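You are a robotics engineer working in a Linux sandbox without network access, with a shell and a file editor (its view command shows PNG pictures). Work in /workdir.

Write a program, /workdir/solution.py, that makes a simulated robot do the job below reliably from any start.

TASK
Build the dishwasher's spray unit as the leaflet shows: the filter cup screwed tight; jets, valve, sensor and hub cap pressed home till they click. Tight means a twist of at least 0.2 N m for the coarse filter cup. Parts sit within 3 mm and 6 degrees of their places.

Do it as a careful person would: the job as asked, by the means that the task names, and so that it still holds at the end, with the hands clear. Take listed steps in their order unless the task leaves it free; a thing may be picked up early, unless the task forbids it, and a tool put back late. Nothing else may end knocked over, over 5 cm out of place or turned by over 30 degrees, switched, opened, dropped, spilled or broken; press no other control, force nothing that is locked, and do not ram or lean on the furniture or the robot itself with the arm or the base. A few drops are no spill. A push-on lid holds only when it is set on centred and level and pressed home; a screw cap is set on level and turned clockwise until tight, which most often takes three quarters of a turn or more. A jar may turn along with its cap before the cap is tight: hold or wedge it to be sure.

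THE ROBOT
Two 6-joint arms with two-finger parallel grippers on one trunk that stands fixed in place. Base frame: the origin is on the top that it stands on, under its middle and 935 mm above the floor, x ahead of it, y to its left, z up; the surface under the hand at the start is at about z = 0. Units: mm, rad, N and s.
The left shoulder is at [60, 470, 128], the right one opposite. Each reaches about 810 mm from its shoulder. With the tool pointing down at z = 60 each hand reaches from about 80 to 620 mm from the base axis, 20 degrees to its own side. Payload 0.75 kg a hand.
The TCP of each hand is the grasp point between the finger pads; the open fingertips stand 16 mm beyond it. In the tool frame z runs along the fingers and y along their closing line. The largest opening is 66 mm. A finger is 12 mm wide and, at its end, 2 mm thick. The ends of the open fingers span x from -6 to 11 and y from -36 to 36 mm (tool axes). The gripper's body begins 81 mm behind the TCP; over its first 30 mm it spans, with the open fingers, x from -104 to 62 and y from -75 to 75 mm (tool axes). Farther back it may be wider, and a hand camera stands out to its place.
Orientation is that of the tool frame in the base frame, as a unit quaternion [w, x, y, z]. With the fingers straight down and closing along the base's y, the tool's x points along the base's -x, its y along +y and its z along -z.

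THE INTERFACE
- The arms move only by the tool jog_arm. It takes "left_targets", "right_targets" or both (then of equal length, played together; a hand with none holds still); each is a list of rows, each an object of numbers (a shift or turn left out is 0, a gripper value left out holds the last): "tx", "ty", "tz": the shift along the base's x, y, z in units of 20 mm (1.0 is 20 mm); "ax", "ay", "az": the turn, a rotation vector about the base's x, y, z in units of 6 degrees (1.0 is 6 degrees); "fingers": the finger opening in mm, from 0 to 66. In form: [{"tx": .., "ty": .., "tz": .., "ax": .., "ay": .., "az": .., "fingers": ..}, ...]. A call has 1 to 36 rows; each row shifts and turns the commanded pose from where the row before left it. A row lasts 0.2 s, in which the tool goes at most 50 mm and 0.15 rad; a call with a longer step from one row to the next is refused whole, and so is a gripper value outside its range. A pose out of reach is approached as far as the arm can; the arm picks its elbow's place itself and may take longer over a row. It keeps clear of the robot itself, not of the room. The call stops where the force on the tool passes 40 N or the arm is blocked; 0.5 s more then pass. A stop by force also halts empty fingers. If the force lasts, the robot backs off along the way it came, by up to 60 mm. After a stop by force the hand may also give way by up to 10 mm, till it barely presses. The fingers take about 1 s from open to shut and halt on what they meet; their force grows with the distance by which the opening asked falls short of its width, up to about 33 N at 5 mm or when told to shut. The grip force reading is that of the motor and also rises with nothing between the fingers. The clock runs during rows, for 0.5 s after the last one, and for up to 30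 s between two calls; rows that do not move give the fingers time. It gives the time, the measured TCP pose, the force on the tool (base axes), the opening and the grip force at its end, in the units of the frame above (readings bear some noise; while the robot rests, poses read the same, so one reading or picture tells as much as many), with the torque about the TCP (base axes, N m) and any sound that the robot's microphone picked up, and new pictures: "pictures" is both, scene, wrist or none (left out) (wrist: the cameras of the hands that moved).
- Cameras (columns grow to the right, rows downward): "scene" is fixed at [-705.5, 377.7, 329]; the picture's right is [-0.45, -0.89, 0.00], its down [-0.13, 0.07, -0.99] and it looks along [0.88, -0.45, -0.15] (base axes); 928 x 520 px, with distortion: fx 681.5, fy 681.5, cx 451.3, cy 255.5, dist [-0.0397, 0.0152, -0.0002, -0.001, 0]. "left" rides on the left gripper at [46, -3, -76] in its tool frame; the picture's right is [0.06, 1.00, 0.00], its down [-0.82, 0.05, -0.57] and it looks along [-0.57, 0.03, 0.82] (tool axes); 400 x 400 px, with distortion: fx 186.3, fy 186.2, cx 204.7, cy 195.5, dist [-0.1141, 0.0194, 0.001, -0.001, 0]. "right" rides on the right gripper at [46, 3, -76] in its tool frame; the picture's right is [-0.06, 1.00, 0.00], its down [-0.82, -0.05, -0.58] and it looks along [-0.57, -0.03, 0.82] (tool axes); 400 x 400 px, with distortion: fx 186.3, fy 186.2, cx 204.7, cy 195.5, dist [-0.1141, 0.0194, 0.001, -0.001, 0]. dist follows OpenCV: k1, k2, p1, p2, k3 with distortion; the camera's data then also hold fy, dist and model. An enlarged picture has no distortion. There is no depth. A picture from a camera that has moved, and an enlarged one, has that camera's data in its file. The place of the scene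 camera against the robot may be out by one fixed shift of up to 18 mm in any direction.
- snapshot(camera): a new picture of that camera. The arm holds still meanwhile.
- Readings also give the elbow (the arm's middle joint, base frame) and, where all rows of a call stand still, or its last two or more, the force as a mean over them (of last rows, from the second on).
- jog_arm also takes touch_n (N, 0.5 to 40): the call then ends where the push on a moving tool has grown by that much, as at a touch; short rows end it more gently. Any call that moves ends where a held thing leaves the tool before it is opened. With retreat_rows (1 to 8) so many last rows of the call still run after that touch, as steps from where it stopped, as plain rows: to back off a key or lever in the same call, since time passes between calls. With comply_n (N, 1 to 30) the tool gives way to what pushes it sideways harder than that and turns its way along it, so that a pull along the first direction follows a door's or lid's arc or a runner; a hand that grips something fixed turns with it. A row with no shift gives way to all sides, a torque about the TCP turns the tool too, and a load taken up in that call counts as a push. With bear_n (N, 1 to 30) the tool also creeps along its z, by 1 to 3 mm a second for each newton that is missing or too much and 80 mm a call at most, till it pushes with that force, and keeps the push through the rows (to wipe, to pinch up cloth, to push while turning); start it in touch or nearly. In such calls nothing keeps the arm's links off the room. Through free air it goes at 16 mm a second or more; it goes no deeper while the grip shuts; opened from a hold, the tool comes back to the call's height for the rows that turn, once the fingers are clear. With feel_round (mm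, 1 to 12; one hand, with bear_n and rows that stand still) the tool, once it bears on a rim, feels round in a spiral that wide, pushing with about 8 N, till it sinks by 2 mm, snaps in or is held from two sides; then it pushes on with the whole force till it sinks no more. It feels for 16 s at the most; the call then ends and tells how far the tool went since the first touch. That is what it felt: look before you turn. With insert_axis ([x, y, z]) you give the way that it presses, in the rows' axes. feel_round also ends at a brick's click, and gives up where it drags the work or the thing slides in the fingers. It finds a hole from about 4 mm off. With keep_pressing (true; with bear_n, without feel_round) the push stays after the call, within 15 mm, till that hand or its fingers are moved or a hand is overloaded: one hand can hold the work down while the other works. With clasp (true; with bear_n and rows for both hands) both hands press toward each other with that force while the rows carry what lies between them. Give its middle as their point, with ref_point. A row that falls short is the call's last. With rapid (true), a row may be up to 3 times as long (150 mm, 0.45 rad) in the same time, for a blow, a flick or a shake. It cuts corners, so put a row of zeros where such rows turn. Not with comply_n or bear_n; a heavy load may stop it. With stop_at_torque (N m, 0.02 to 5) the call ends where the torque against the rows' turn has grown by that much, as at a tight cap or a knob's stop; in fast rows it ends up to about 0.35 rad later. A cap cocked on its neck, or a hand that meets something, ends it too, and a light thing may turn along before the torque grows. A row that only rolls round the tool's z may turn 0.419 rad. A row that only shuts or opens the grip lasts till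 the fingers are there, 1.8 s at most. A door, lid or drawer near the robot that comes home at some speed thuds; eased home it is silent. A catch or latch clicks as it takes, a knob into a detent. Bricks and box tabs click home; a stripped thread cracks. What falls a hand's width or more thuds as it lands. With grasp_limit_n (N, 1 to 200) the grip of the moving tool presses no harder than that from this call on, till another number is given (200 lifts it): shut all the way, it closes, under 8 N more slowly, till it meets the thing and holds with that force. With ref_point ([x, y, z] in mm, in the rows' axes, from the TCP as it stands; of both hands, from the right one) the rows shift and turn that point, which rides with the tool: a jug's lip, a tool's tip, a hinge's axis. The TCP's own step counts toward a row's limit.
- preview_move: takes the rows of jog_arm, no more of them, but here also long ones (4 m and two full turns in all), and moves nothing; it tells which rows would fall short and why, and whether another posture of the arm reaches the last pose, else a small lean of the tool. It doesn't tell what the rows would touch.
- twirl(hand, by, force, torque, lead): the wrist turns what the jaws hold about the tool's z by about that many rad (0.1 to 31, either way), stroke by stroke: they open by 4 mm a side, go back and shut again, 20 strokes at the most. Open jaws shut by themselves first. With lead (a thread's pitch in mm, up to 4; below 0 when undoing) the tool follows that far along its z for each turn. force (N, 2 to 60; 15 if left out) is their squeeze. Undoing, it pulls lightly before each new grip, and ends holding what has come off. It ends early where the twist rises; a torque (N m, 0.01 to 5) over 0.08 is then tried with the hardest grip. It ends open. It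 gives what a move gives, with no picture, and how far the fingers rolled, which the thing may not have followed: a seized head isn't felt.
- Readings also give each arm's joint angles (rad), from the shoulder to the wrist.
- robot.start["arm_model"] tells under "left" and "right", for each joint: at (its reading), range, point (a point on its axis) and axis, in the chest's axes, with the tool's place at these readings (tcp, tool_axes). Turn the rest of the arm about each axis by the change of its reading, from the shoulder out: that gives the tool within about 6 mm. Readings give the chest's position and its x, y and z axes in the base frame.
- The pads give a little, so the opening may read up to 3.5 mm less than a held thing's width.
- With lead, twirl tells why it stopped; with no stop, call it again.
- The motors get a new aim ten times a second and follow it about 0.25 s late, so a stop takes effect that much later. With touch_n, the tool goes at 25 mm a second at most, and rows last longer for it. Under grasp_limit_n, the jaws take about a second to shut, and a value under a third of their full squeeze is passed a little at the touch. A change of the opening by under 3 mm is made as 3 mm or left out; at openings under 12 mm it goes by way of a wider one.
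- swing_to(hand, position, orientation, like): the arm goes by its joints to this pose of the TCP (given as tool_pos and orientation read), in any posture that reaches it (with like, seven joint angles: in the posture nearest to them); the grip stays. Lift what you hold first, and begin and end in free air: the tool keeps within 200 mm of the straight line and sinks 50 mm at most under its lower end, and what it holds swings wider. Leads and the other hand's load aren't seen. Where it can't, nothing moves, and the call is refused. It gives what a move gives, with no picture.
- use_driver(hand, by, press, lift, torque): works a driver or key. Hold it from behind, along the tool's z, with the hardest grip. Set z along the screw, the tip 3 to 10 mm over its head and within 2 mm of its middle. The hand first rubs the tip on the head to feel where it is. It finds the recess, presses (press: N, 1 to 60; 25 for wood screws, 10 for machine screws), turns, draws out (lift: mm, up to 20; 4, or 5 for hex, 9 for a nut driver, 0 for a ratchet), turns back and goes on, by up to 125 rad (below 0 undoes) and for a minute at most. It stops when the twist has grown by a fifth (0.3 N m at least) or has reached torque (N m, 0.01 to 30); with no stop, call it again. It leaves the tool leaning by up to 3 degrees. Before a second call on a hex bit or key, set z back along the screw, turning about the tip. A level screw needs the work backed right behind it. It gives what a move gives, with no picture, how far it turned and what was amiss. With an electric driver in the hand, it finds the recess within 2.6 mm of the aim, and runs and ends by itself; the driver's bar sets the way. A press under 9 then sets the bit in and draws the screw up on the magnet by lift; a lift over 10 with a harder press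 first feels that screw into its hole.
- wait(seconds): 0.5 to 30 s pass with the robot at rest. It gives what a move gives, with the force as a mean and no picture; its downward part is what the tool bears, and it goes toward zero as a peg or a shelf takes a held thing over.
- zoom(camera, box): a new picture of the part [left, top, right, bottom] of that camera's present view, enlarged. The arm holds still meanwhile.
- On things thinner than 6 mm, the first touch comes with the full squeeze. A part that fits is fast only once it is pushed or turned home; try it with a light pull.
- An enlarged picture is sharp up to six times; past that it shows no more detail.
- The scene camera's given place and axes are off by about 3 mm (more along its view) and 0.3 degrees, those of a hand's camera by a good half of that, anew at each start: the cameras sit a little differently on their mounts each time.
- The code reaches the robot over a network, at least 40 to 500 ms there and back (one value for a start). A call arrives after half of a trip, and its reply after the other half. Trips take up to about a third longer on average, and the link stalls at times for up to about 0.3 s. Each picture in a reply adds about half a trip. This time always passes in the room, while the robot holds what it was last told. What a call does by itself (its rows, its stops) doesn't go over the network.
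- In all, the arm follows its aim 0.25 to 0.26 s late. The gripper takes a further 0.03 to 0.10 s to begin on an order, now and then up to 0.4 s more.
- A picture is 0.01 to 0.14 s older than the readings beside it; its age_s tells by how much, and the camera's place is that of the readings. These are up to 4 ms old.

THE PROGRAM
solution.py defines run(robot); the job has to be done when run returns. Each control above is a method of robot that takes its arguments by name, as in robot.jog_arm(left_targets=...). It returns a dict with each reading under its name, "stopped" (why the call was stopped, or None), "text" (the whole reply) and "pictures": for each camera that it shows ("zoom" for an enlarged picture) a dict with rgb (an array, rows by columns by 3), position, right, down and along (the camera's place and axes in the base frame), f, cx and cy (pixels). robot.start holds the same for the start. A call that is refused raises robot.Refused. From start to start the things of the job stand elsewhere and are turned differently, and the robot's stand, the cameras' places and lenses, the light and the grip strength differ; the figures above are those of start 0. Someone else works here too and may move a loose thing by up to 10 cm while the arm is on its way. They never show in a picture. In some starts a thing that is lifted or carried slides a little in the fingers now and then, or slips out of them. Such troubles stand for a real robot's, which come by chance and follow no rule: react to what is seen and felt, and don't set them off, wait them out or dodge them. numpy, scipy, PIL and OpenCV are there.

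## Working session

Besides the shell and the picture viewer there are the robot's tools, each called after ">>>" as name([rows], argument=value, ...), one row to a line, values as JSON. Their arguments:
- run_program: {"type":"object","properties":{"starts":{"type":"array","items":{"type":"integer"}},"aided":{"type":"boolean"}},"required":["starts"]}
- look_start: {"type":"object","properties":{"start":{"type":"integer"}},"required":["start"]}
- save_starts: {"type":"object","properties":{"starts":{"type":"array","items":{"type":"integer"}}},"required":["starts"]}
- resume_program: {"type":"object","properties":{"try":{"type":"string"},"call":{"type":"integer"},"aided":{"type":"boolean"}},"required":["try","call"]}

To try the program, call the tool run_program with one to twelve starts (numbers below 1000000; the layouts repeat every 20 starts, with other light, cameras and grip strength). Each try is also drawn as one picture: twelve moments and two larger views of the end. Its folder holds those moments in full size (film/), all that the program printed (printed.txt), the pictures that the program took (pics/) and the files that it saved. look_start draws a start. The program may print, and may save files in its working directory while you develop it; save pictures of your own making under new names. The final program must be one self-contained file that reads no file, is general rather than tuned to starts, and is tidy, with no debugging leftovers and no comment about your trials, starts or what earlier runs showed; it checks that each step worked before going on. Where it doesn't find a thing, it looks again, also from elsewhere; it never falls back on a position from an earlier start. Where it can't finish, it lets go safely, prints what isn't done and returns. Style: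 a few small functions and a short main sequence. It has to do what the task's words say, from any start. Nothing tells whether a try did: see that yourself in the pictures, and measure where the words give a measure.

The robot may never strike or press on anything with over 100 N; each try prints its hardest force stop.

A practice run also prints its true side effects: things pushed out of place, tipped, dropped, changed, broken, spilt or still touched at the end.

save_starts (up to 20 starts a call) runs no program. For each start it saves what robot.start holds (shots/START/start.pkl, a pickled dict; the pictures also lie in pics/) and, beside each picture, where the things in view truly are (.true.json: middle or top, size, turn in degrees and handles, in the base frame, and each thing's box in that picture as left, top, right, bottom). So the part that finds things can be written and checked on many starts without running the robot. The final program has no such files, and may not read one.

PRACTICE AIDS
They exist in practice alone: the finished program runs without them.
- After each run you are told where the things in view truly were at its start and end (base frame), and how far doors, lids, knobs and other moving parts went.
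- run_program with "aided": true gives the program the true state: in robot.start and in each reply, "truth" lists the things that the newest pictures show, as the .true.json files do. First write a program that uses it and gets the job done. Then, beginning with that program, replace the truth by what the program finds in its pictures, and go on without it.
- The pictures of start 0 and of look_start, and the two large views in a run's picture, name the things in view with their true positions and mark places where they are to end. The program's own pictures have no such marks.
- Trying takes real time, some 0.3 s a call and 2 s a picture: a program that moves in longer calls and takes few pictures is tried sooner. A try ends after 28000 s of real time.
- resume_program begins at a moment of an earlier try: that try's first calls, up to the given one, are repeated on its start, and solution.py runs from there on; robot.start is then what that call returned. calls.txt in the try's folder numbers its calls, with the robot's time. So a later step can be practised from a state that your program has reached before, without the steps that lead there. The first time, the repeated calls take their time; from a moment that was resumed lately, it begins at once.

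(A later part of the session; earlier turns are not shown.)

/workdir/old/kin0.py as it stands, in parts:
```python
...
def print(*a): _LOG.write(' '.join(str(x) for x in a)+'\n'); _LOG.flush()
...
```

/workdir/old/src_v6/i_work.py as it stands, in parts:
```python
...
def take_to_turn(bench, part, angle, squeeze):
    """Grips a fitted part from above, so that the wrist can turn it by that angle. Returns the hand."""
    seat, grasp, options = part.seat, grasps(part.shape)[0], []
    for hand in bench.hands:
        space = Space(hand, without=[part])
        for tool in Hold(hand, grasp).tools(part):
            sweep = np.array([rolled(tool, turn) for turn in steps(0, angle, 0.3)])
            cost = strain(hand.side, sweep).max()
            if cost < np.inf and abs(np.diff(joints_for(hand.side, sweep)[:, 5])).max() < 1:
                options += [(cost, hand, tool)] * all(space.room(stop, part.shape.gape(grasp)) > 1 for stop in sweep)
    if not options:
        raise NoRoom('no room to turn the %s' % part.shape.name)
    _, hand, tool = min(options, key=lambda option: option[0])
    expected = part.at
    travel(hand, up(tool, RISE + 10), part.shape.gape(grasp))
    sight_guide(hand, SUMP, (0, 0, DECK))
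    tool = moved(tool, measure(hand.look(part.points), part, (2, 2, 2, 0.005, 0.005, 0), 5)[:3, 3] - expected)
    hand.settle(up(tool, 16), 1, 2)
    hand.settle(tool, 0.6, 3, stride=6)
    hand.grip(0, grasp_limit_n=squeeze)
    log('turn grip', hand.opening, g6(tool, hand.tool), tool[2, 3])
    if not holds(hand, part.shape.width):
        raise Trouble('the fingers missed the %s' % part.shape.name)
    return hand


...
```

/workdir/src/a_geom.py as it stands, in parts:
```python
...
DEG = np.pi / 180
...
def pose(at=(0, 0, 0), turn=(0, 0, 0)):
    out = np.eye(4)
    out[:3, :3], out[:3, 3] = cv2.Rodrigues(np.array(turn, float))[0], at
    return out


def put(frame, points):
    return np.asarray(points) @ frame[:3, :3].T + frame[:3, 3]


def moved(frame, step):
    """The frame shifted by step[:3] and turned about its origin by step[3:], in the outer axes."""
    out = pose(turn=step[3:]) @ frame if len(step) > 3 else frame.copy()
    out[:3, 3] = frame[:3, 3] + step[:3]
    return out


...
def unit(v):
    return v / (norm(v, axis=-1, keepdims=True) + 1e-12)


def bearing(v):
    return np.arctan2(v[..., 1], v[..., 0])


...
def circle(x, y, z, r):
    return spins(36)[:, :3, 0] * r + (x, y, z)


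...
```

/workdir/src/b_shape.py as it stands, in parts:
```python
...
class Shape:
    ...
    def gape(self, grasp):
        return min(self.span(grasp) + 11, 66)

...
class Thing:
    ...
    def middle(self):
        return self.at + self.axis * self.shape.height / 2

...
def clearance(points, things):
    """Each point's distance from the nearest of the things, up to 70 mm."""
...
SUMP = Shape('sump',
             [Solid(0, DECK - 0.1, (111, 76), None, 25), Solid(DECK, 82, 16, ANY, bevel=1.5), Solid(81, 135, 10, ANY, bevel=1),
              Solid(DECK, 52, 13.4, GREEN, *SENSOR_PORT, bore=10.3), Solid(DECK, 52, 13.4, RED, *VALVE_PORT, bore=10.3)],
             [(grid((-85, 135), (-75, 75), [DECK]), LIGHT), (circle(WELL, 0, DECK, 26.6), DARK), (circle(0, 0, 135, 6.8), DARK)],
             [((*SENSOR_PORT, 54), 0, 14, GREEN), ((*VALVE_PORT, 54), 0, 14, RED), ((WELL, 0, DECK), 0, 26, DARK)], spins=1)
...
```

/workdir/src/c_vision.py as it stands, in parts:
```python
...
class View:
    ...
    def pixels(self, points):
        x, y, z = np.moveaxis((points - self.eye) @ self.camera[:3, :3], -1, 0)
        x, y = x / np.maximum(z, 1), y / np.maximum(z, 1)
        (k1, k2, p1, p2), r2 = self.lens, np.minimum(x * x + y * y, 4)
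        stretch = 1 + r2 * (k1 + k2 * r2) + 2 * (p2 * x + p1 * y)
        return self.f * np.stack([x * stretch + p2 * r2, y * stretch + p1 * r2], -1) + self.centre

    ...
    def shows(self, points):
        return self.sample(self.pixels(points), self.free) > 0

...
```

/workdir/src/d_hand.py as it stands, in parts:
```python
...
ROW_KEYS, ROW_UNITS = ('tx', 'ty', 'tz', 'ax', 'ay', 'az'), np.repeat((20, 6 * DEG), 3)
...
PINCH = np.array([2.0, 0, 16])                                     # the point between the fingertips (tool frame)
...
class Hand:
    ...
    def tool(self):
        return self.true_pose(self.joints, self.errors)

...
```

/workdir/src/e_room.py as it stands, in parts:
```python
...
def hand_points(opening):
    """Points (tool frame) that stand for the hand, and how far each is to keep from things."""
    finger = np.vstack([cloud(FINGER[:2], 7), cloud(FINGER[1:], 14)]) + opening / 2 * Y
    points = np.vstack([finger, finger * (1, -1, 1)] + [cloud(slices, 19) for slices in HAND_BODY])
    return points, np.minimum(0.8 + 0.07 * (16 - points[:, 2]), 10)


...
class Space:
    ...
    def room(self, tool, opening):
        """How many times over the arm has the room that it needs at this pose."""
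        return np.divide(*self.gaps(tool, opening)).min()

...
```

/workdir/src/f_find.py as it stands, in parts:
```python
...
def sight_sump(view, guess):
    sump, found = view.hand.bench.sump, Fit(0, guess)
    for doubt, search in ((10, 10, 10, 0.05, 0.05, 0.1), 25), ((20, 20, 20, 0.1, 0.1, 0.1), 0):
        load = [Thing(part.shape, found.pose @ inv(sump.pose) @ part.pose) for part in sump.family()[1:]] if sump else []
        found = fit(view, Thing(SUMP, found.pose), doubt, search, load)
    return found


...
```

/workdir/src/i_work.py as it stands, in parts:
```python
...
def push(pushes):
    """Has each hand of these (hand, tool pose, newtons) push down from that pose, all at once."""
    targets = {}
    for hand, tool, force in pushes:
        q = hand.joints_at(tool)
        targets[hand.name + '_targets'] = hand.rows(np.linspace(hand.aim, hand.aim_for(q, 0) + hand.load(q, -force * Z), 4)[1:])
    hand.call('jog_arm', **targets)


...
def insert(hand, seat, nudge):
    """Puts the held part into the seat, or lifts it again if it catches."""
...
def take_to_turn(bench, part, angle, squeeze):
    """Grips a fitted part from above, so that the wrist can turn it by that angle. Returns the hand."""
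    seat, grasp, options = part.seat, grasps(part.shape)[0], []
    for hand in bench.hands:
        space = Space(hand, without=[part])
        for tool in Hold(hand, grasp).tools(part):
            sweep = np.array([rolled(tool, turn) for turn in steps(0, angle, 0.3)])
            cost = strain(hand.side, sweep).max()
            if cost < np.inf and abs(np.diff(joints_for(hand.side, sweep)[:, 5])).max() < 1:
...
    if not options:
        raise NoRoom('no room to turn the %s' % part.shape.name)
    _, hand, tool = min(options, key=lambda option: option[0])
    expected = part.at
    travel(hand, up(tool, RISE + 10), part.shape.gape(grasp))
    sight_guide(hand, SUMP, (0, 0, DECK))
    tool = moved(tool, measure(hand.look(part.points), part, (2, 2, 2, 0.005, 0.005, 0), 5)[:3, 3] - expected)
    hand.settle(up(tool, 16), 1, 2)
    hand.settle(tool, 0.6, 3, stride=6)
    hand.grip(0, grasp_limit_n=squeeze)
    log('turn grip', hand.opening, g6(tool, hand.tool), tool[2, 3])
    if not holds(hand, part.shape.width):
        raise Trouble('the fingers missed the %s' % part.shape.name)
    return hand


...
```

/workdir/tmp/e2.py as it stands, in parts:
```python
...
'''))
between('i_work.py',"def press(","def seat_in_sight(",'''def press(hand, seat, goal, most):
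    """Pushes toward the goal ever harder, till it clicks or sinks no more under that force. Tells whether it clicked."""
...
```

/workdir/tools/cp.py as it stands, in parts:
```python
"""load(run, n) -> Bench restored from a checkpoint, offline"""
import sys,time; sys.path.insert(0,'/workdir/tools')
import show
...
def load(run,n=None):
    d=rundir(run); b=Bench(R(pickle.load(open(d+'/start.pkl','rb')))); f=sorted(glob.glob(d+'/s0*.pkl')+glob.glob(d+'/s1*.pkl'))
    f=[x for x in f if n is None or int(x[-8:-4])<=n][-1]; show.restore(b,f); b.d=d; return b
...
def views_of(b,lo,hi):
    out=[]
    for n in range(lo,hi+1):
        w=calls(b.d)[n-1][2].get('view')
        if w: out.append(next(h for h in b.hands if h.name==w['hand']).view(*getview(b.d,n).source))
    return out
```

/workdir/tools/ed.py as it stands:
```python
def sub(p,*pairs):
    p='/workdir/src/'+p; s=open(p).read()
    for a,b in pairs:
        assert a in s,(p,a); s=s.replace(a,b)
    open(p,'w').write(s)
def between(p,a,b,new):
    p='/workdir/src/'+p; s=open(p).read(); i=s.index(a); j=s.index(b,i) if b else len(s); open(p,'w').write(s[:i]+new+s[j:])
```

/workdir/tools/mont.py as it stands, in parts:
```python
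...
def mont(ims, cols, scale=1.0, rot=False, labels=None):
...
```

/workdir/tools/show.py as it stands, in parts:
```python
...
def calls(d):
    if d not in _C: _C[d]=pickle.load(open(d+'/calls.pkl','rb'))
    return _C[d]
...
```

```bash
cd /workdir && python3 - <<'E'
import sys; sys.path.insert(0,'/workdir/tools')
from ed import *
sub('i_work.py',("""                options += [(cost, hand, tool)] * all(space.room(stop, part.shape.gape(grasp)) > 1 for stop in sweep)
""","""                openings = np.pad([part.shape.width] * (len(sweep) - 2), 1, constant_values=part.shape.gape(grasp))
                options += [(cost, hand, tool)] * bool(min(map(space.room, sweep, openings)) > 1)
"""))
E
sed -n 18,40p tools/cp.py; for a in "48 570 630" "48 1545 1565" "51 1300 1320" "51 1405 1505" "49 1235 1260"; do set -- $a; echo "# $1"; ./rg 030_start$1 $2 $3 'push|cand' | cut -c1-130 | tail -14; done
```

```text
    W=int(1300*k);H=int(800*k); im=np.full((H,W,3),255,np.uint8); px=lambda p:np.c_[(600-p[:,1])*k,(750-p[:,0])*k].round().astype(np.int32)
    for p,u in zip(b.clutter,px(b.clutter)): cv2.circle(im,tuple(u.tolist()),2,(int(255-p[2]*.9),150,int(p[2]*.9)),-1)
    for t in b.things:
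        for so in t.shape.solids: cv2.polylines(im,[cv2.convexHull(px(put(t.pose,so.corners())))],True,(0,130,0))
    for h,T in tools:
        for u in px(put(T,hand_points(20)[0])): cv2.circle(im,tuple(u.tolist()),1,(0,0,255) if h.side>0 else (255,0,0),-1)
        for seg in link_points(h.side,joints_for(h.side,T)): cv2.polylines(im,[px(seg)],False,(0,0,0),2)
    cv2.imwrite(out,im)
def views_of(b,lo,hi):
    out=[]
    for n in range(lo,hi+1):
        w=calls(b.d)[n-1][2].get('view')
        if w: out.append(next(h for h in b.hands if h.name==w['hand']).view(*getview(b.d,n).source))
    return out
# 48
584 in seat? spray arm 0.18 223 [0.4 0.8 1.1 1 1.1 0.8]
584 PEEK empty spray arm False
584 grip bears 0.30
584 === step cpu 100
584 TROUBLE no way to take the wash jet to its place
620 sump again [0 0 0 0 0 -0.]
620 found 11 []
622 see sump 0.84 116 [-0.2 -0.4 -0.2 0 0 0 ]
623 close sump 0.75 220 [-0.2 0.5 0.2 0.1 0 0 ]
624 in seat? spray arm 0.17 226 [-0.2 1.1 0.9 0.1 -1.4 0.4]
624 PEEK empty spray arm False
624 grip bears 0.30
624 === step cpu 109
624 TROUBLE no way to take the wash jet to its place
# 48
1552 see spray arm 0.67 166 [0.2 -0.5 -1.4 -0.3 0 0.1]
1553 close spray arm 0.82 218 [0.4 -0.2 0 0 0 0 ]
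1554 in seat? wash jet 0.13 114 [-0.3 0.4 3.6 -3.1 0.7 0 ]
1554 PEEK empty wash jet False
1554 grip bears 0.85
1554 === step cpu 331
1554 TROUBLE no way to take the wash jet to its place
1559 see spray arm 0.65 167 [-0.1 -0.8 -1.6 -0.3 0.1 0 ]
1560 close spray arm 0.83 212 [0.5 -0.1 -0.1 0 0 0 ]
1561 in seat? wash jet 0.11 114 [-0.4 0.3 3.4 -2.8 0.3 0 ]
1561 PEEK empty wash jet False
1561 grip bears 0.30
1561 === step cpu 333
1561 TROUBLE no way to take the wash jet to its place
# 51
1304 plan wash jet 1.84 (399,202,up) > L20 > seat-50
1307 see wash jet 0.78 128 [0 0 0.1 0 0 0 ]
1307 TROUBLE no way to take the wash jet to its place
1310 grip bears 0.85
1310 === step cpu 206
1310 plan wash jet 3.12 (425,-314,-60) > R45 > seat85
1312 see wash jet 0.64 127 [0 0 0 0 0 0.]
1312 disc wash jet 2.66 1.20 lying facing 0.81 
1317 at grasp [0.2 -0.2 0.7 0 -0.1 0 ]
1318 grip 12.70 33.20
1320 see wash jet 0.57 61
1320 in hand [0 0.2 0.8 -0.2 0.8 -0.4]
1320 disc wash jet 3.16 1.20 lying facing 0.95 
1320 plan wash jet 1.52 R44 > seat85
# 51
1495 sump again [1.3 0.1 0 0 0 0 ]
1495 arm again 0.54 [-2.4 -1 -0.2 0 0 1 ]
1495 found 3 []
1497 see spray arm 0.51 164 [0.1 -0.9 -1.3 0 -0.2 -0.2]
1498 close spray arm 0.71 218 [-1.1 0.2 0.2 0 0 -0.3]
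1499 in seat? wash jet 0.21 123 [0.3 -0.1 4.2 28 -9.5 -44 ]
1499 PEEK empty wash jet False
1499 grip bears 0.30
1499 === step cpu 270
1499 plan wash jet 15.44 (399,202,-131) > L52 > (200,90,-150) > R52 > seat50
1502 see wash jet 0.63 128 [0 0 0 0 0 0.]
1502 disc wash jet 0.50 -0.57 lying facing 0.77 
1502 plan wash jet 26.65 (400,203,48) > L110 > (110,-90,-59) > R52 > seat50
1504 see wash jet 0.62 136 [0 0 0 0 0 -0.]
# 49
1255 see spray arm 0.46 80 [0.2 -0.7 -0.9 -0.2 -0.1 -0.4]
1256 see spray arm 0.44 65 [3 -2.5 0.3 0 0 0 ]
1257 close spray arm 0.40 69 [-0.1 0 0.1 0 0 0 ]
1259 see wash jet 0.63 62
1259 in hand [1.2 -0.1 3.5 0 11.9 -0.1]
1259 disc wash jet 3.28 1.20 up facing 0.90 
1260 plan wash jet 2.80 L51 > seat85
1260 TROUBLE no clear way for the left hand
1260 TROUBLE no clear way for the left hand
1260 TROUBLE no clear way for the left hand
1260 TROUBLE no clear way for the left hand
1260 TROUBLE no clear way for the left hand
1260 TROUBLE no clear way for the left hand
1260 END real 2916 cpu 251
```

```bash
cd /workdir && ./rg 030_start49 1215 1260 | cut -c1-110 | tail -32; python3 - <<'E'
import sys; sys.path.insert(0,'/workdir/tools')
from cp import *
ims=[]
for run,n in (('030_start48',1561),('030_start51',1419),('030_start54',1507),('030_start59',1298)):
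    b=load(run,n); print(run,[(t.shape.name,t.middle.round().tolist(),round(bearing(t.axis)/DEG) if t.is_lying else 'up',round(float(t.sureness),1)) for t in b.loose])
    ims.append(cv2.resize(cv2.imread(sorted(glob.glob(b.d+'/map*.png'))[-1]),None,fx=1.6,fy=1.6))
cv2.imwrite('/workdir/tmp/a.png',mont(ims,2))
E
```

```text
1231 disc wash jet 3.34 1.20 up facing 0.90 
1232 plan wash jet 2.82 L51 > seat85
1235 see spray arm 0.59 108 [0.5 -0.2 -0.3 -0.2 0.5 0.9]
1236 close spray arm 0.87 177 [-0.3 0.1 0.4 0 0 0 ]
1240 prop right [0.2 -0.3 0.3 0 0 -0.1]
1242 see wash jet 0.66 62
1242 in hand [-0.1 0 0 0 0 0.1]
1242 disc wash jet 3.33 1.20 up facing 0.90 
1243 see spray arm 0.49 93 [-0.8 -0.8 -0.7 -0.3 0.1 -0.6]
1244 close spray arm 0.82 89 [0.8 -0.5 -1.1 0 0 0 ]
1248 above [0.1 0.4 -0.1 0.1 0 0.1]
1249 lower 2.30 [0.1 -0.8 1.7 -0.1 -0.2 -0.1] [-0.1, -3.7, -0.1]
1250 push 3 [-0.3 0.2 0.1 0 0.2 0.1] [-0.7, 1.6, 0.6] [0 0 0.1] [0.5, 0.7, -0.2]
1251 push 6 [-0.4 0.6 -0.4 0 0.4 0.2] [-0.3, -0.6, 4.4] [0.3 0.3 -0.2] [1.7, 2.0, 1.8]
1252 push 9 [-0.4 0.5 -0.9 0 0.3 0.1] [0.4, 2.2, 8.1] [0.2 -0.3 0.1] [-1.5, -3.3, 2.0]
1254 see wash jet 0.70 35
1254 in hand [-0.9 0.1 -3.9 0 -11.5 0 ]
1254 disc wash jet 3.11 1.20 up facing 0.78 
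1255 see spray arm 0.46 80 [0.2 -0.7 -0.9 -0.2 -0.1 -0.4]
1256 see spray arm 0.44 65 [3 -2.5 0.3 0 0 0 ]
1257 close spray arm 0.40 69 [-0.1 0 0.1 0 0 0 ]
1259 see wash jet 0.63 62
1259 in hand [1.2 -0.1 3.5 0 11.9 -0.1]
1259 disc wash jet 3.28 1.20 up facing 0.90 
1260 plan wash jet 2.80 L51 > seat85
1260 TROUBLE no clear way for the left hand
1260 TROUBLE no clear way for the left hand
1260 TROUBLE no clear way for the left hand
1260 TROUBLE no clear way for the left hand
1260 TROUBLE no clear way for the left hand
1260 TROUBLE no clear way for the left hand
1260 END real 2916 cpu 251
030_start48 [('drive jet', [268.0, 134.0, 7.0], -16, 0.0), ('wash jet', [381.0, 12.0, 7.0], 151, 0.0), ('drive jet', [290.0, 226.0, 7.0], 30, 0.0)]
030_start51 [('drive jet', [290.0, 225.0, 7.0], -60, 0.0), ('drive jet', [200.0, 181.0, 7.0], -60, 0.0), ('wash jet', [399.0, 202.0, 7.0], 48, 0.0)]
030_start54 [('drive jet', [331.0, 230.0, 7.0], 129, 0.0), ('drive jet', [316.0, 147.0, 7.0], 57, 0.0)]
030_start59 [('drive jet', [290.0, 180.0, 7.0], -60, 0.0), ('drive jet', [200.0, 179.0, 7.0], -60, 0.0)]
```

View /workdir/tmp/a.png

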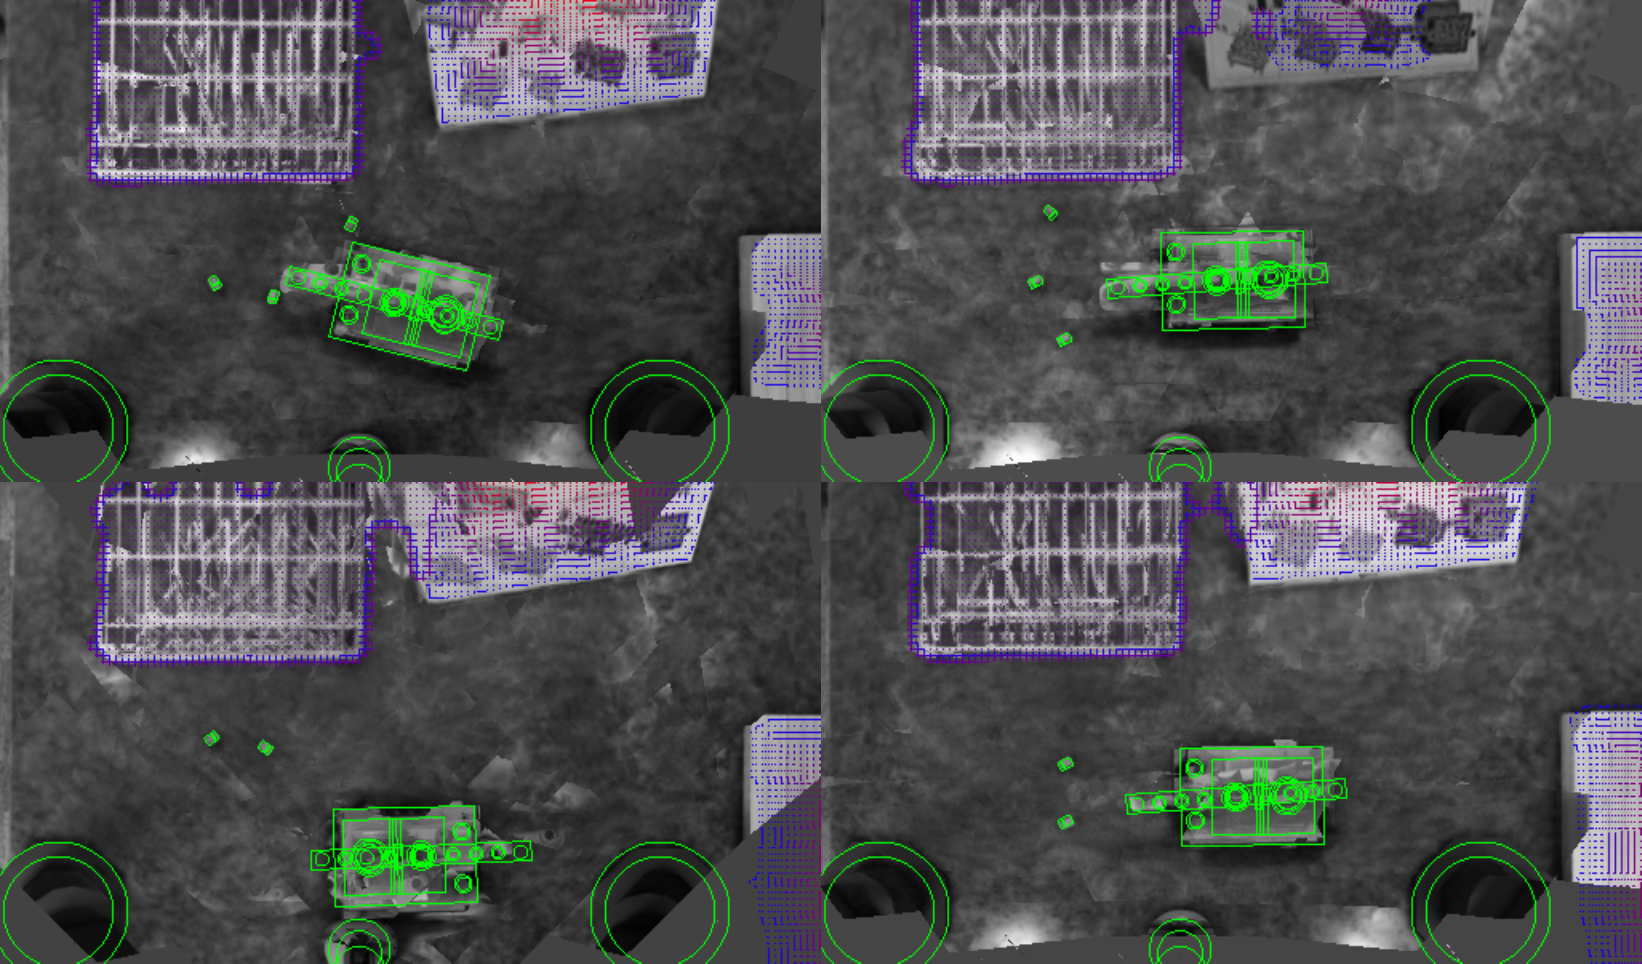

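```bash
cd /workdir && python3 - <<'E'
import sys; sys.path.insert(0,'/workdir/tools')
from cp import *
for run,p0 in (('030_start52',(257,-123,-100)),('030_start54',(235,-101,93)),('030_start59',(300,-115,-90))):
    b=load(run,400); new=b.sump.pose; S=b.sump; b.sump=None; print(run,new[:2,3]); o=''
    old=pose((p0[0],p0[1],0),p0[2]*DEG*Z)@pose((-25,0,0))
    for n in range(1,73):
        w=calls(b.d)[n-1][2].get('view')
        if w:
            v=views_of(b,n,n)[0]; a,c=sight_sump(v,old),sight_sump(v,new)
            o+=' %d%s:%s'%(n,w['hand'][0],'old' if a.score>.6 and a.count>60 else 'NEW' if c.score>.6 and c.count>60 else '-')
            if n>34: o+=str(put(v.tool,PINCH).round().astype(int)).replace('  ',' ')
    print(o)
E
```

```text
030_start52 [219.71 -37.01]
 10l:- 12l:- 14l:- 16l:- 18l:- 20l:old 22l:- 24l:- 27r:- 29r:- 31r:- 33r:- 35r:old[357 -81 205] 37r:old[250 -81 204] 39r:old[ 139 -133 206] 41r:old[ 191 -294 207] 43r:old[ 226 -141 206] 45r:NEW[ 174 -123 184] 47r:NEW[239 -97 202] 49r:NEW[ 238 -149 201] 51r:NEW[ 243 -152 202] 53r:NEW[ 240 -127 204] 55r:NEW[ 293 -156 195] 57r:NEW[ 262 -210 181] 60l:NEW[262 -97 203] 62l:NEW[313 -72 176] 64l:NEW[229 53 199] 66l:NEW[223 -24 209] 68l:NEW[235 -3 203] 70l:NEW[200 -83 183]Traceback (most recent call last):
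  File "<stdin>", line 4, in <module>
  File "/workdir/tools/cp.py", line 14, in load
    f=[x for x in f if n is None or int(x[-8:-4])<=n][-1]; show.restore(b,f); b.d=d; return b
      ~~~~~~~~~~~~~~~~~~~~~~~~~~~~~~~~~~~~~~~~~~~~~~~^^^^
IndexError: list index out of range
```

```bash
cd /workdir; python3 - <<'E'
import sys; sys.path.insert(0,'/workdir/tools')
from cp import *
for run,p0 in (('030_start52',(257,-123,-100)),('030_start54',(235,-101,93)),('030_start59',(300,-115,-90))):
    b=load(run,600); new=b.sump.pose; S=b.sump; b.sump=None; print(run,new[:2,3]); o=''
    old=pose((p0[0],p0[1],0),p0[2]*DEG*Z)@pose((-25,0,0)); state=None
    for n in range(1,138 if '59' in run else 73):
        w=calls(b.d)[n-1][2].get('view')
        if w:
            v=views_of(b,n,n)[0]; a,c=sight_sump(v,old),sight_sump(v,new)
            s='old' if a.score>.6 and a.count>60 else 'NEW' if c.score>.6 and c.count>60 else '-'
            if s!='-': o+=' %d%s:%s'%(n,w['hand'][0],s)
            if s=='NEW' and state=='old':
                h=v.hand; T=pv.tool.copy(); m=[]
                for k in range(pn,n-1):
                    for r in calls(b.d)[k][1].get(h.name+'_targets',[]):
                        T=moved(T,np.array([r[x] for x in ROW_KEYS])*ROW_UNITS); P=put(T,hand_points(66)[0]); m.append((clearance(P,[Thing(SUMP,old)]).min(),P[:,2].min()))
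                o+=' [least gap to sump %.0f, lowest z %.0f, tip %s]'%(*np.min(m,0),put(v.tool,PINCH).round())
            if s!='-': state=s
            pv,pn=v,n
    print(o)
E
grep -E "sightings|TROUBLE|sump \[" runs/030_start5[49]/log.txt | cut -c17-200 | awk '$2<400'
```

```text
030_start52 [220.63 -37.25]
 20l:old 35r:old 37r:old 39r:old 41r:old 43r:old 45r:NEW [least gap to sump 70, lowest z 180, tip [ 174. -123.  184.]] 47r:NEW 49r:NEW 51r:NEW 53r:NEW 55r:NEW 57r:NEW 60l:NEW 62l:NEW 64l:NEW 66l:NEW 68l:NEW 70l:NEW
030_start54 [147.72 -97.57]
 20l:old 37r:old 39r:old 41r:old 43r:old 45r:old 47r:old 49r:old 51r:old 53r:old 55r:old 57r:NEW [least gap to sump 57, lowest z 168, tip [ 228. -178.  177.]] 60l:NEW 62l:NEW 64l:NEW 66l:NEW 68l:NEW 70l:NEW 72l:NEW
030_start59 [238.96 -87.46]
 18l:old 20l:old 35r:old 37r:old 39r:old 41r:old 43r:old 45r:NEW [least gap to sump 65, lowest z 180, tip [ 225. -116.  178.]] 47r:NEW 49r:NEW 51r:NEW 53r:NEW 55r:NEW 57r:NEW 60l:NEW 62l:NEW 64l:NEW 66l:NEW 68l:NEW 70l:NEW 72l:NEW 87l:NEW 102r:NEW 104r:NEW 106r:NEW 108r:NEW 110r:NEW 112r:NEW 114r:NEW 116r:NEW 118r:NEW 120r:NEW 122r:NEW 124r:NEW 127l:NEW 129l:NEW 131l:NEW 133l:NEW 135l:NEW 137l:NEW
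/log.txt:  72  122.7 sightings ['l83', 'r89', 'r89', 'r82', 'r90', 'r90', 'r90', 'r90', 'r92', 'r87', 'r92']
/log.txt:  72  122.7 TROUBLE the sump is not seen well enough
/log.txt: 137  239.9 TROUBLE no clear way for the left hand
/log.txt: 202  355.3 TROUBLE no clear way for the left hand
/log.txt: 268  472.9 TROUBLE no clear way for the left hand
/log.txt: 337  595.8 sightings ['l80', 'l84', 'r89', 'r91', 'r89', 'r92', 'r92', 'r92', 'r90', 'r91', 'l90', 'l87', 'l81', 'l88', 'l88', 'l82', 'l83']
/log.txt: 337  595.8 sump [147.6 -98.    0.    0.    0.   91.5] [array([-0.1,  0.4, -0.3,  1.7, -0.7, -2.1]), array([ 0. ,  0.2, -0. , -1.8,  1.1,  2.8])]
/log.txt:  72  118.4 sightings ['l88', 'r92', 'r87', 'r86', 'r91']
/log.txt:  72  118.4 TROUBLE the sump is not seen well enough
/log.txt: 137  235.3 sightings ['r93', 'r89', 'r88', 'r89', 'r88', 'r93', 'r91', 'r92', 'r87', 'r89', 'r89', 'l91', 'l90', 'l91', 'l91']
/log.txt: 137  235.3 TROUBLE the sump is not seen well enough
/log.txt: 202  351.7 sightings ['l87', 'r92', 'r87', 'r87', 'r88', 'r88', 'r94', 'r92', 'r90', 'r87', 'r89', 'r88', 'l93', 'l92', 'l92', 'l91']
/log.txt: 202  351.7 sump [240.2 -86.7   0.    0.    0.  -88.4] [array([-1.4, -0.4, -0.2,  3.7, -1.6,  3.8]), array([-0.2, -0.1, -0.4,  1. , -3.7,  0.8])]
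```

```bash
cd /workdir && python3 - <<'E'
import sys; sys.path.insert(0,'/workdir/tools')
from cp import *
ims=[];lab=[]
for run,jet,lo,hi in (('030_start59',(164,-106,7),138,202),('030_start54',(173,40,7),269,337)):
    b=load(run,600); V=[(n,views_of(b,n,n)[0]) for n in range(lo,hi) if 'view' in calls(b.d)[n-1][2]]
    jet=np.array(jet,float); side=unit((jet-b.sump.middle-put(b.sump.pose,25*X)+b.sump.at)*(1,1,0))
    V=[(n,v) for n,v in V if v.shows(jet[None])[0]]
    for n,v in sorted(V,key=lambda a:-unit(a[1].eye-jet)@side)[:4]:
        u=v.pixels(jet); im=cv2.resize(cv2.getRectSubPix(np.ascontiguousarray(v.source[0]['rgb'][...,::-1]),(130,130),tuple(map(float,u))),(390,390),interpolation=cv2.INTER_CUBIC); cv2.circle(im,(195,195),40,(255,0,255)); ims.append(im); lab.append('%s %d %s'%(run[-2:],n,v.eye.round()))
cv2.imwrite('/workdir/tmp/a.png',mont(ims,4,labels=lab))
E
grep cand runs/030_start54/log.txt | grep "wash jet" | awk '$1<420' | cut -c1-100 | tail -16
```

```text
 337  595.8 .cand wash jet 66.25 0.84 [321.4  48.    7. ] True
 337  595.8 .cand wash jet 61.75 0.84 [365.3   2.4   7. ] True
 337  595.8 .cand wash jet 58.38 0.84 [354.2  85.5   7. ] True
 337  595.8 .cand wash jet 57.25 0.84 [376.8 -33.4   7. ] True
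 337  595.8 .cand wash jet 49.83 0.82 [365.6 146.7   7. ] True
 370  675.3 .cand wash jet 17.97 0.84 [172.8  38.2   7. ] False
 404  726.8 .cand wash jet 19.67 0.89 [173.2  38.1   7. ] False
```

View /workdir/tmp/a.png

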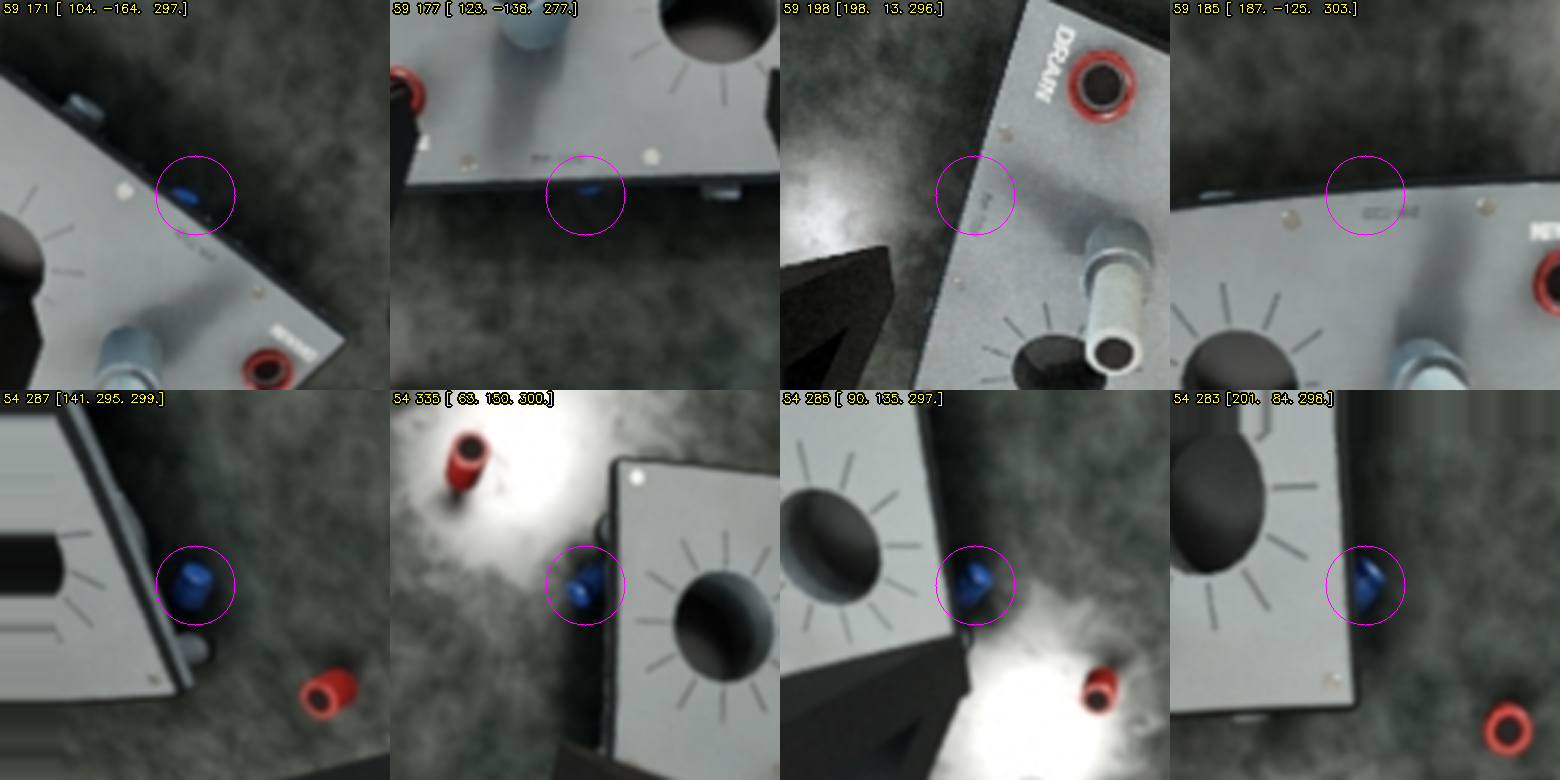

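View /workdir/runs/030_start59/film.png

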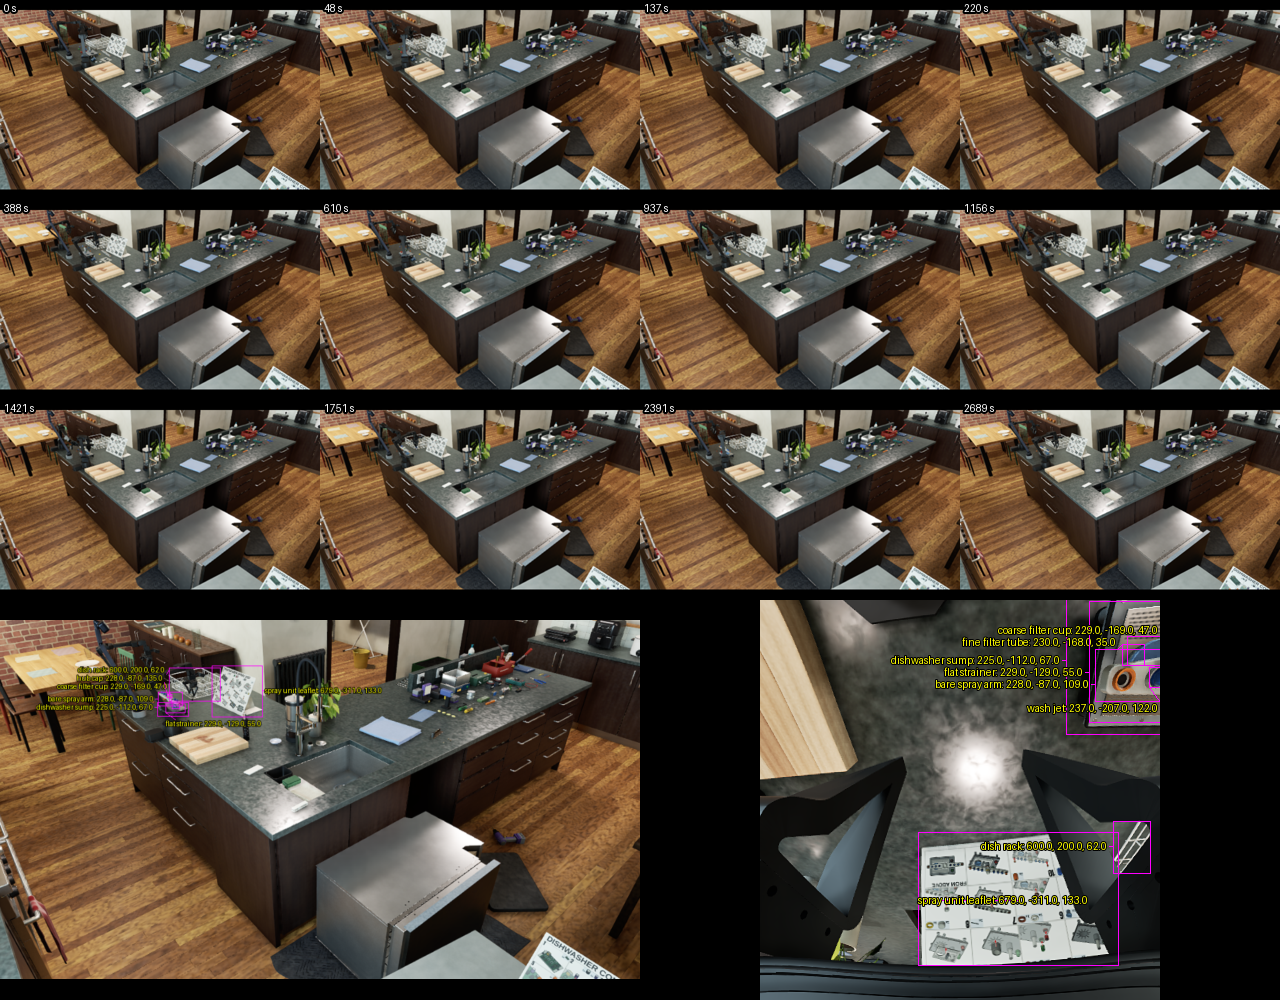

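```bash
cd /workdir && ./rg 030_start53 1305 1430 'cand|disc' | cut -c1-125; python3 tools/show.py k=0.8 '030_start53:' 1305-1380
```

```text
1307 see spray arm 0.82 66 [-0.4 -0.7 -0.5 -0.5 0.2 -0.2]
1308 close spray arm 0.86 147 [-0.1 0.1 0.7 0.1 0 -0.1]
1311 prop left [-0.2 0.7 -0.3 0 -0.1 0 ]
1313 see wash jet 0.63 57
1313 in hand [0.1 0 -0.1 0 -0.1 0 ]
1314 see spray arm 0.37 32 [-0.3 -0.3 0 0.1 0 -0.3]
1315 see spray arm 0.70 58 [0.2 0.8 -1 0 0 0 ]
1316 close spray arm 0.69 60 [0 0 -0.6 0 0 0 ]
1318 above [0.4 -0.1 0.4 0.1 0 0 ]
1319 lower 2.30 [0.6 0 1.6 0 -0.2 0 ] [-0.6, -1.1, -0.6]
1320 push 3 [1 -0.3 0.9 -0.1 -0.3 -0.1] [1.6, 1.1, 2.0] [0 -0.1 0.1] [1.0, -0.7, 0.5]
1321 push 6 [1 -0.5 0.3 -0.3 -0.5 0 ] [0.2, -0.1, 3.3] [0.1 -0.2 0.1] [2.1, -4.2, 0.7]
1322 push 9 [1.1 -0.4 -0.2 -0.1 -0.6 0.1] [-1.2, -0.8, 7.2] [-0.9 -0.1 0.1] [-1.7, 1.3, 0.1]
1323 push 12 [1.2 -0.4 -0.4 -0.1 -0.6 0 ] [0.8, -0.5, 12.5] [-0.9 -0.2 0.1] [0.9, -1.7, 3.5]
1324 push 15 [1.1 -0.4 -0.5 -0.1 -0.6 0.1] [-2.7, -3.1, 14.3] [-0.7 -0.3 0 ] [0.9, -2.4, 4.6]
1325 push 18 [1.2 -0.2 -1 -0.2 -0.7 0.1] [-0.9, -0.1, 17.9] [-1.4 -0.1 0.1] [-0.7, 0.7, 3.8]
1326 push 21 [1.4 -0.3 -2 -0.2 -0.8 0 ] [0.4, -0.2, 21.1] [-1.5 -0.1 0.1] [-0.9, -0.7, 5.2]
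1327 * jog_arm heard: snap
1327 push 24 [1 -0.3 -2.6 -0.3 -1 0 ] [0.8, -1.8, 25.7] [-1.5 -0.1 0.1] [0.9, -1.5, 7.5]
1328 * jog_arm heard: pop
1331 FITTED wash jet True 0.74 91 [0.5 0.2 0.1 0.1 -3.9 0 ] guide 0.51 61 [1 0.6 -0.7]
1335 see spray arm 0.50 145 [-0.5 -0.1 -0.3 1.2 0.2 1.3]
1336 close spray arm 0.48 201 [0 1.3 -1.1 0 0 0 ]
1337 in seat? wash jet 0.79 94 [-1.4 -0.7 1.4 -3.5 4 0 ]
1337 PEEK full wash jet True
1337 grip bears 0.85
1337 === step cpu 265
1339 see sump 0.67 75 [-0.6 -0.4 0 0 0 0.1]
1340 close sump 0.45 58 [-0.7 -0.3 0.1 0 0 0 ]
1344 squeezed 30.70 [0.1 0.7 -7.9 0.1 0 0.1] slant 0.00 hinge 0.27
1348 above [-0.1 0.1 0.8 -0.1 0 0 ]
1349 lower 4.50 [0 0 4.3 -0.1 0 0 ] [-1.1, -1.9, -1.2]
1350 push 3 [0.2 0.4 4.4 0 -0.1 0 ] [-0.3, -1.5, 0.5] [0 0 -0.] [-0.1, 0.1, 0.1]
1351 push 6 [0.2 0.4 3.9 0 -0.1 0 ] [-0.4, -0.8, 1.2] [0 0 -0.] [0.0, 0.3, 0.7]
1352 push 9 [-0.3 -0.5 0 -0.5 0.3 0 ] [1.5, 1.3, 6.1] [-0.1 -0.8 0 ] [0.3, -1.6, 0.4]
1353 push 9 [-0.2 -0.3 -0.1 -0.4 0.2 0 ] [1.4, 2.9, 10.8] [-0.1 -0.8 0 ] [-0.6, 0.0, 0.5]
1354 push 12 [-0.3 -0.4 -0.1 -0.2 0 0 ] [0.8, 1.9, 13.0] [-0.1 -0.8 0 ] [-0.3, 0.2, -0.9]
1355 push 15 [-0.4 -0.5 -0.1 -0.1 0 0 ] [-0.3, -0.4, 13.4] [0 -0.8 0 ] [0.0, -0.6, 0.7]
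1356 push 18 [-0.4 -0.5 -0.2 -0.1 0 0 ] [-0.6, 2.0, 17.5] [0 -0.8 0 ] [-0.6, 0.4, 0.1]
1357 push 21 [-0.4 -0.5 -0.2 -0.1 0 0 ] [0.9, 1.8, 21.5] [0 -0.8 0.1] [-0.8, -0.5, -1.3]
1358 push 24 [-0.4 -0.5 -0.2 -0.1 0 0 ] [-1.2, -0.7, 19.7] [0 -0.8 0.1] [-1.0, 0.1, 0.2]
1359 push 27 [-0.4 -0.5 -0.3 -0.1 0 0 ] [-1.8, -1.5, 23.3] [0 -0.8 0.1] [0.5, 0.1, 0.4]
1360 push 30 [-0.4 -0.4 -0.3 -0.1 0 0 ] [0.7, 0.5, 28.8] [0.1 -0.8 0.1] [0.1, -1.1, 0.8]
1361 push 33 [-0.4 -0.4 -0.3 -0.1 -0.1 0 ] [0.9, 1.5, 33.3] [0.1 -0.8 0.1] [-0.7, -0.8, 0.5]
1362 * jog_arm stopped in row 3 (right hand): the force on the tool passed its limit at 40 N (the readings are
1363 ended 3.95 14.80
1365 PRESSED hub cap False 0.68 229 [-0.3 0.7 -1.3 -0.1 -0.2 0.4] guide 0.65 25 [0 -0.7 0.9]
1365 TROUBLE the hub cap is not home
1369 grip bears 0.30
1369 === step cpu 266
1371 see sump 0.69 65 [-0.3 0.2 -0.3 0 0 -0.1]
1372 close sump 0.45 85 [-0.1 0.2 0.1 0 0 0 ]
1376 squeezed 30.70 [0.8 0.4 -7.7 0.1 -0.1 0.1] slant 0.00 hinge 0.38
1376 plan hub cap 0.22 R0 > (155,-90,up)
1377 * jog_arm stopped in row 5 (right hand): the held thing left the tool; the commanded pose is now the meas
1377 TROUBLE stopped in row 5 (right hand): the held thing left the tool; the commanded pose is now the measur
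1414 sump again [0.2 -1.4 0 0 0 0.3]
1414 arm again 0.37 [2 0 -0.1 0 0 0.5]
1414 found 3 []
1416 see sump 0.50 110 [-0.4 -0.3 -0.3 0 0 0.2]
1417 close sump 0.21 171 [0.2 0.4 0.5 0 0 0 ]
1418 in seat? hub cap 0.64 240 [0.1 0.2 -0.4 0.1 0 0 ]
1418 PEEK empty hub cap True
1418 grip bears 0.30
1418 === step cpu 285
1418 plan hub cap 4.00 (299,-219,up) > R18 > seat0
1420 see hub cap 0.68 16 [0 0 0 0 0 0.]
1423 at grasp [0.3 0.3 0.6 0 -0.1 0 ]
1424 grip 20.90 32.80
1424 TROUBLE the fingers missed the hub cap
1426 TROUBLE no clear way for the right hand
```

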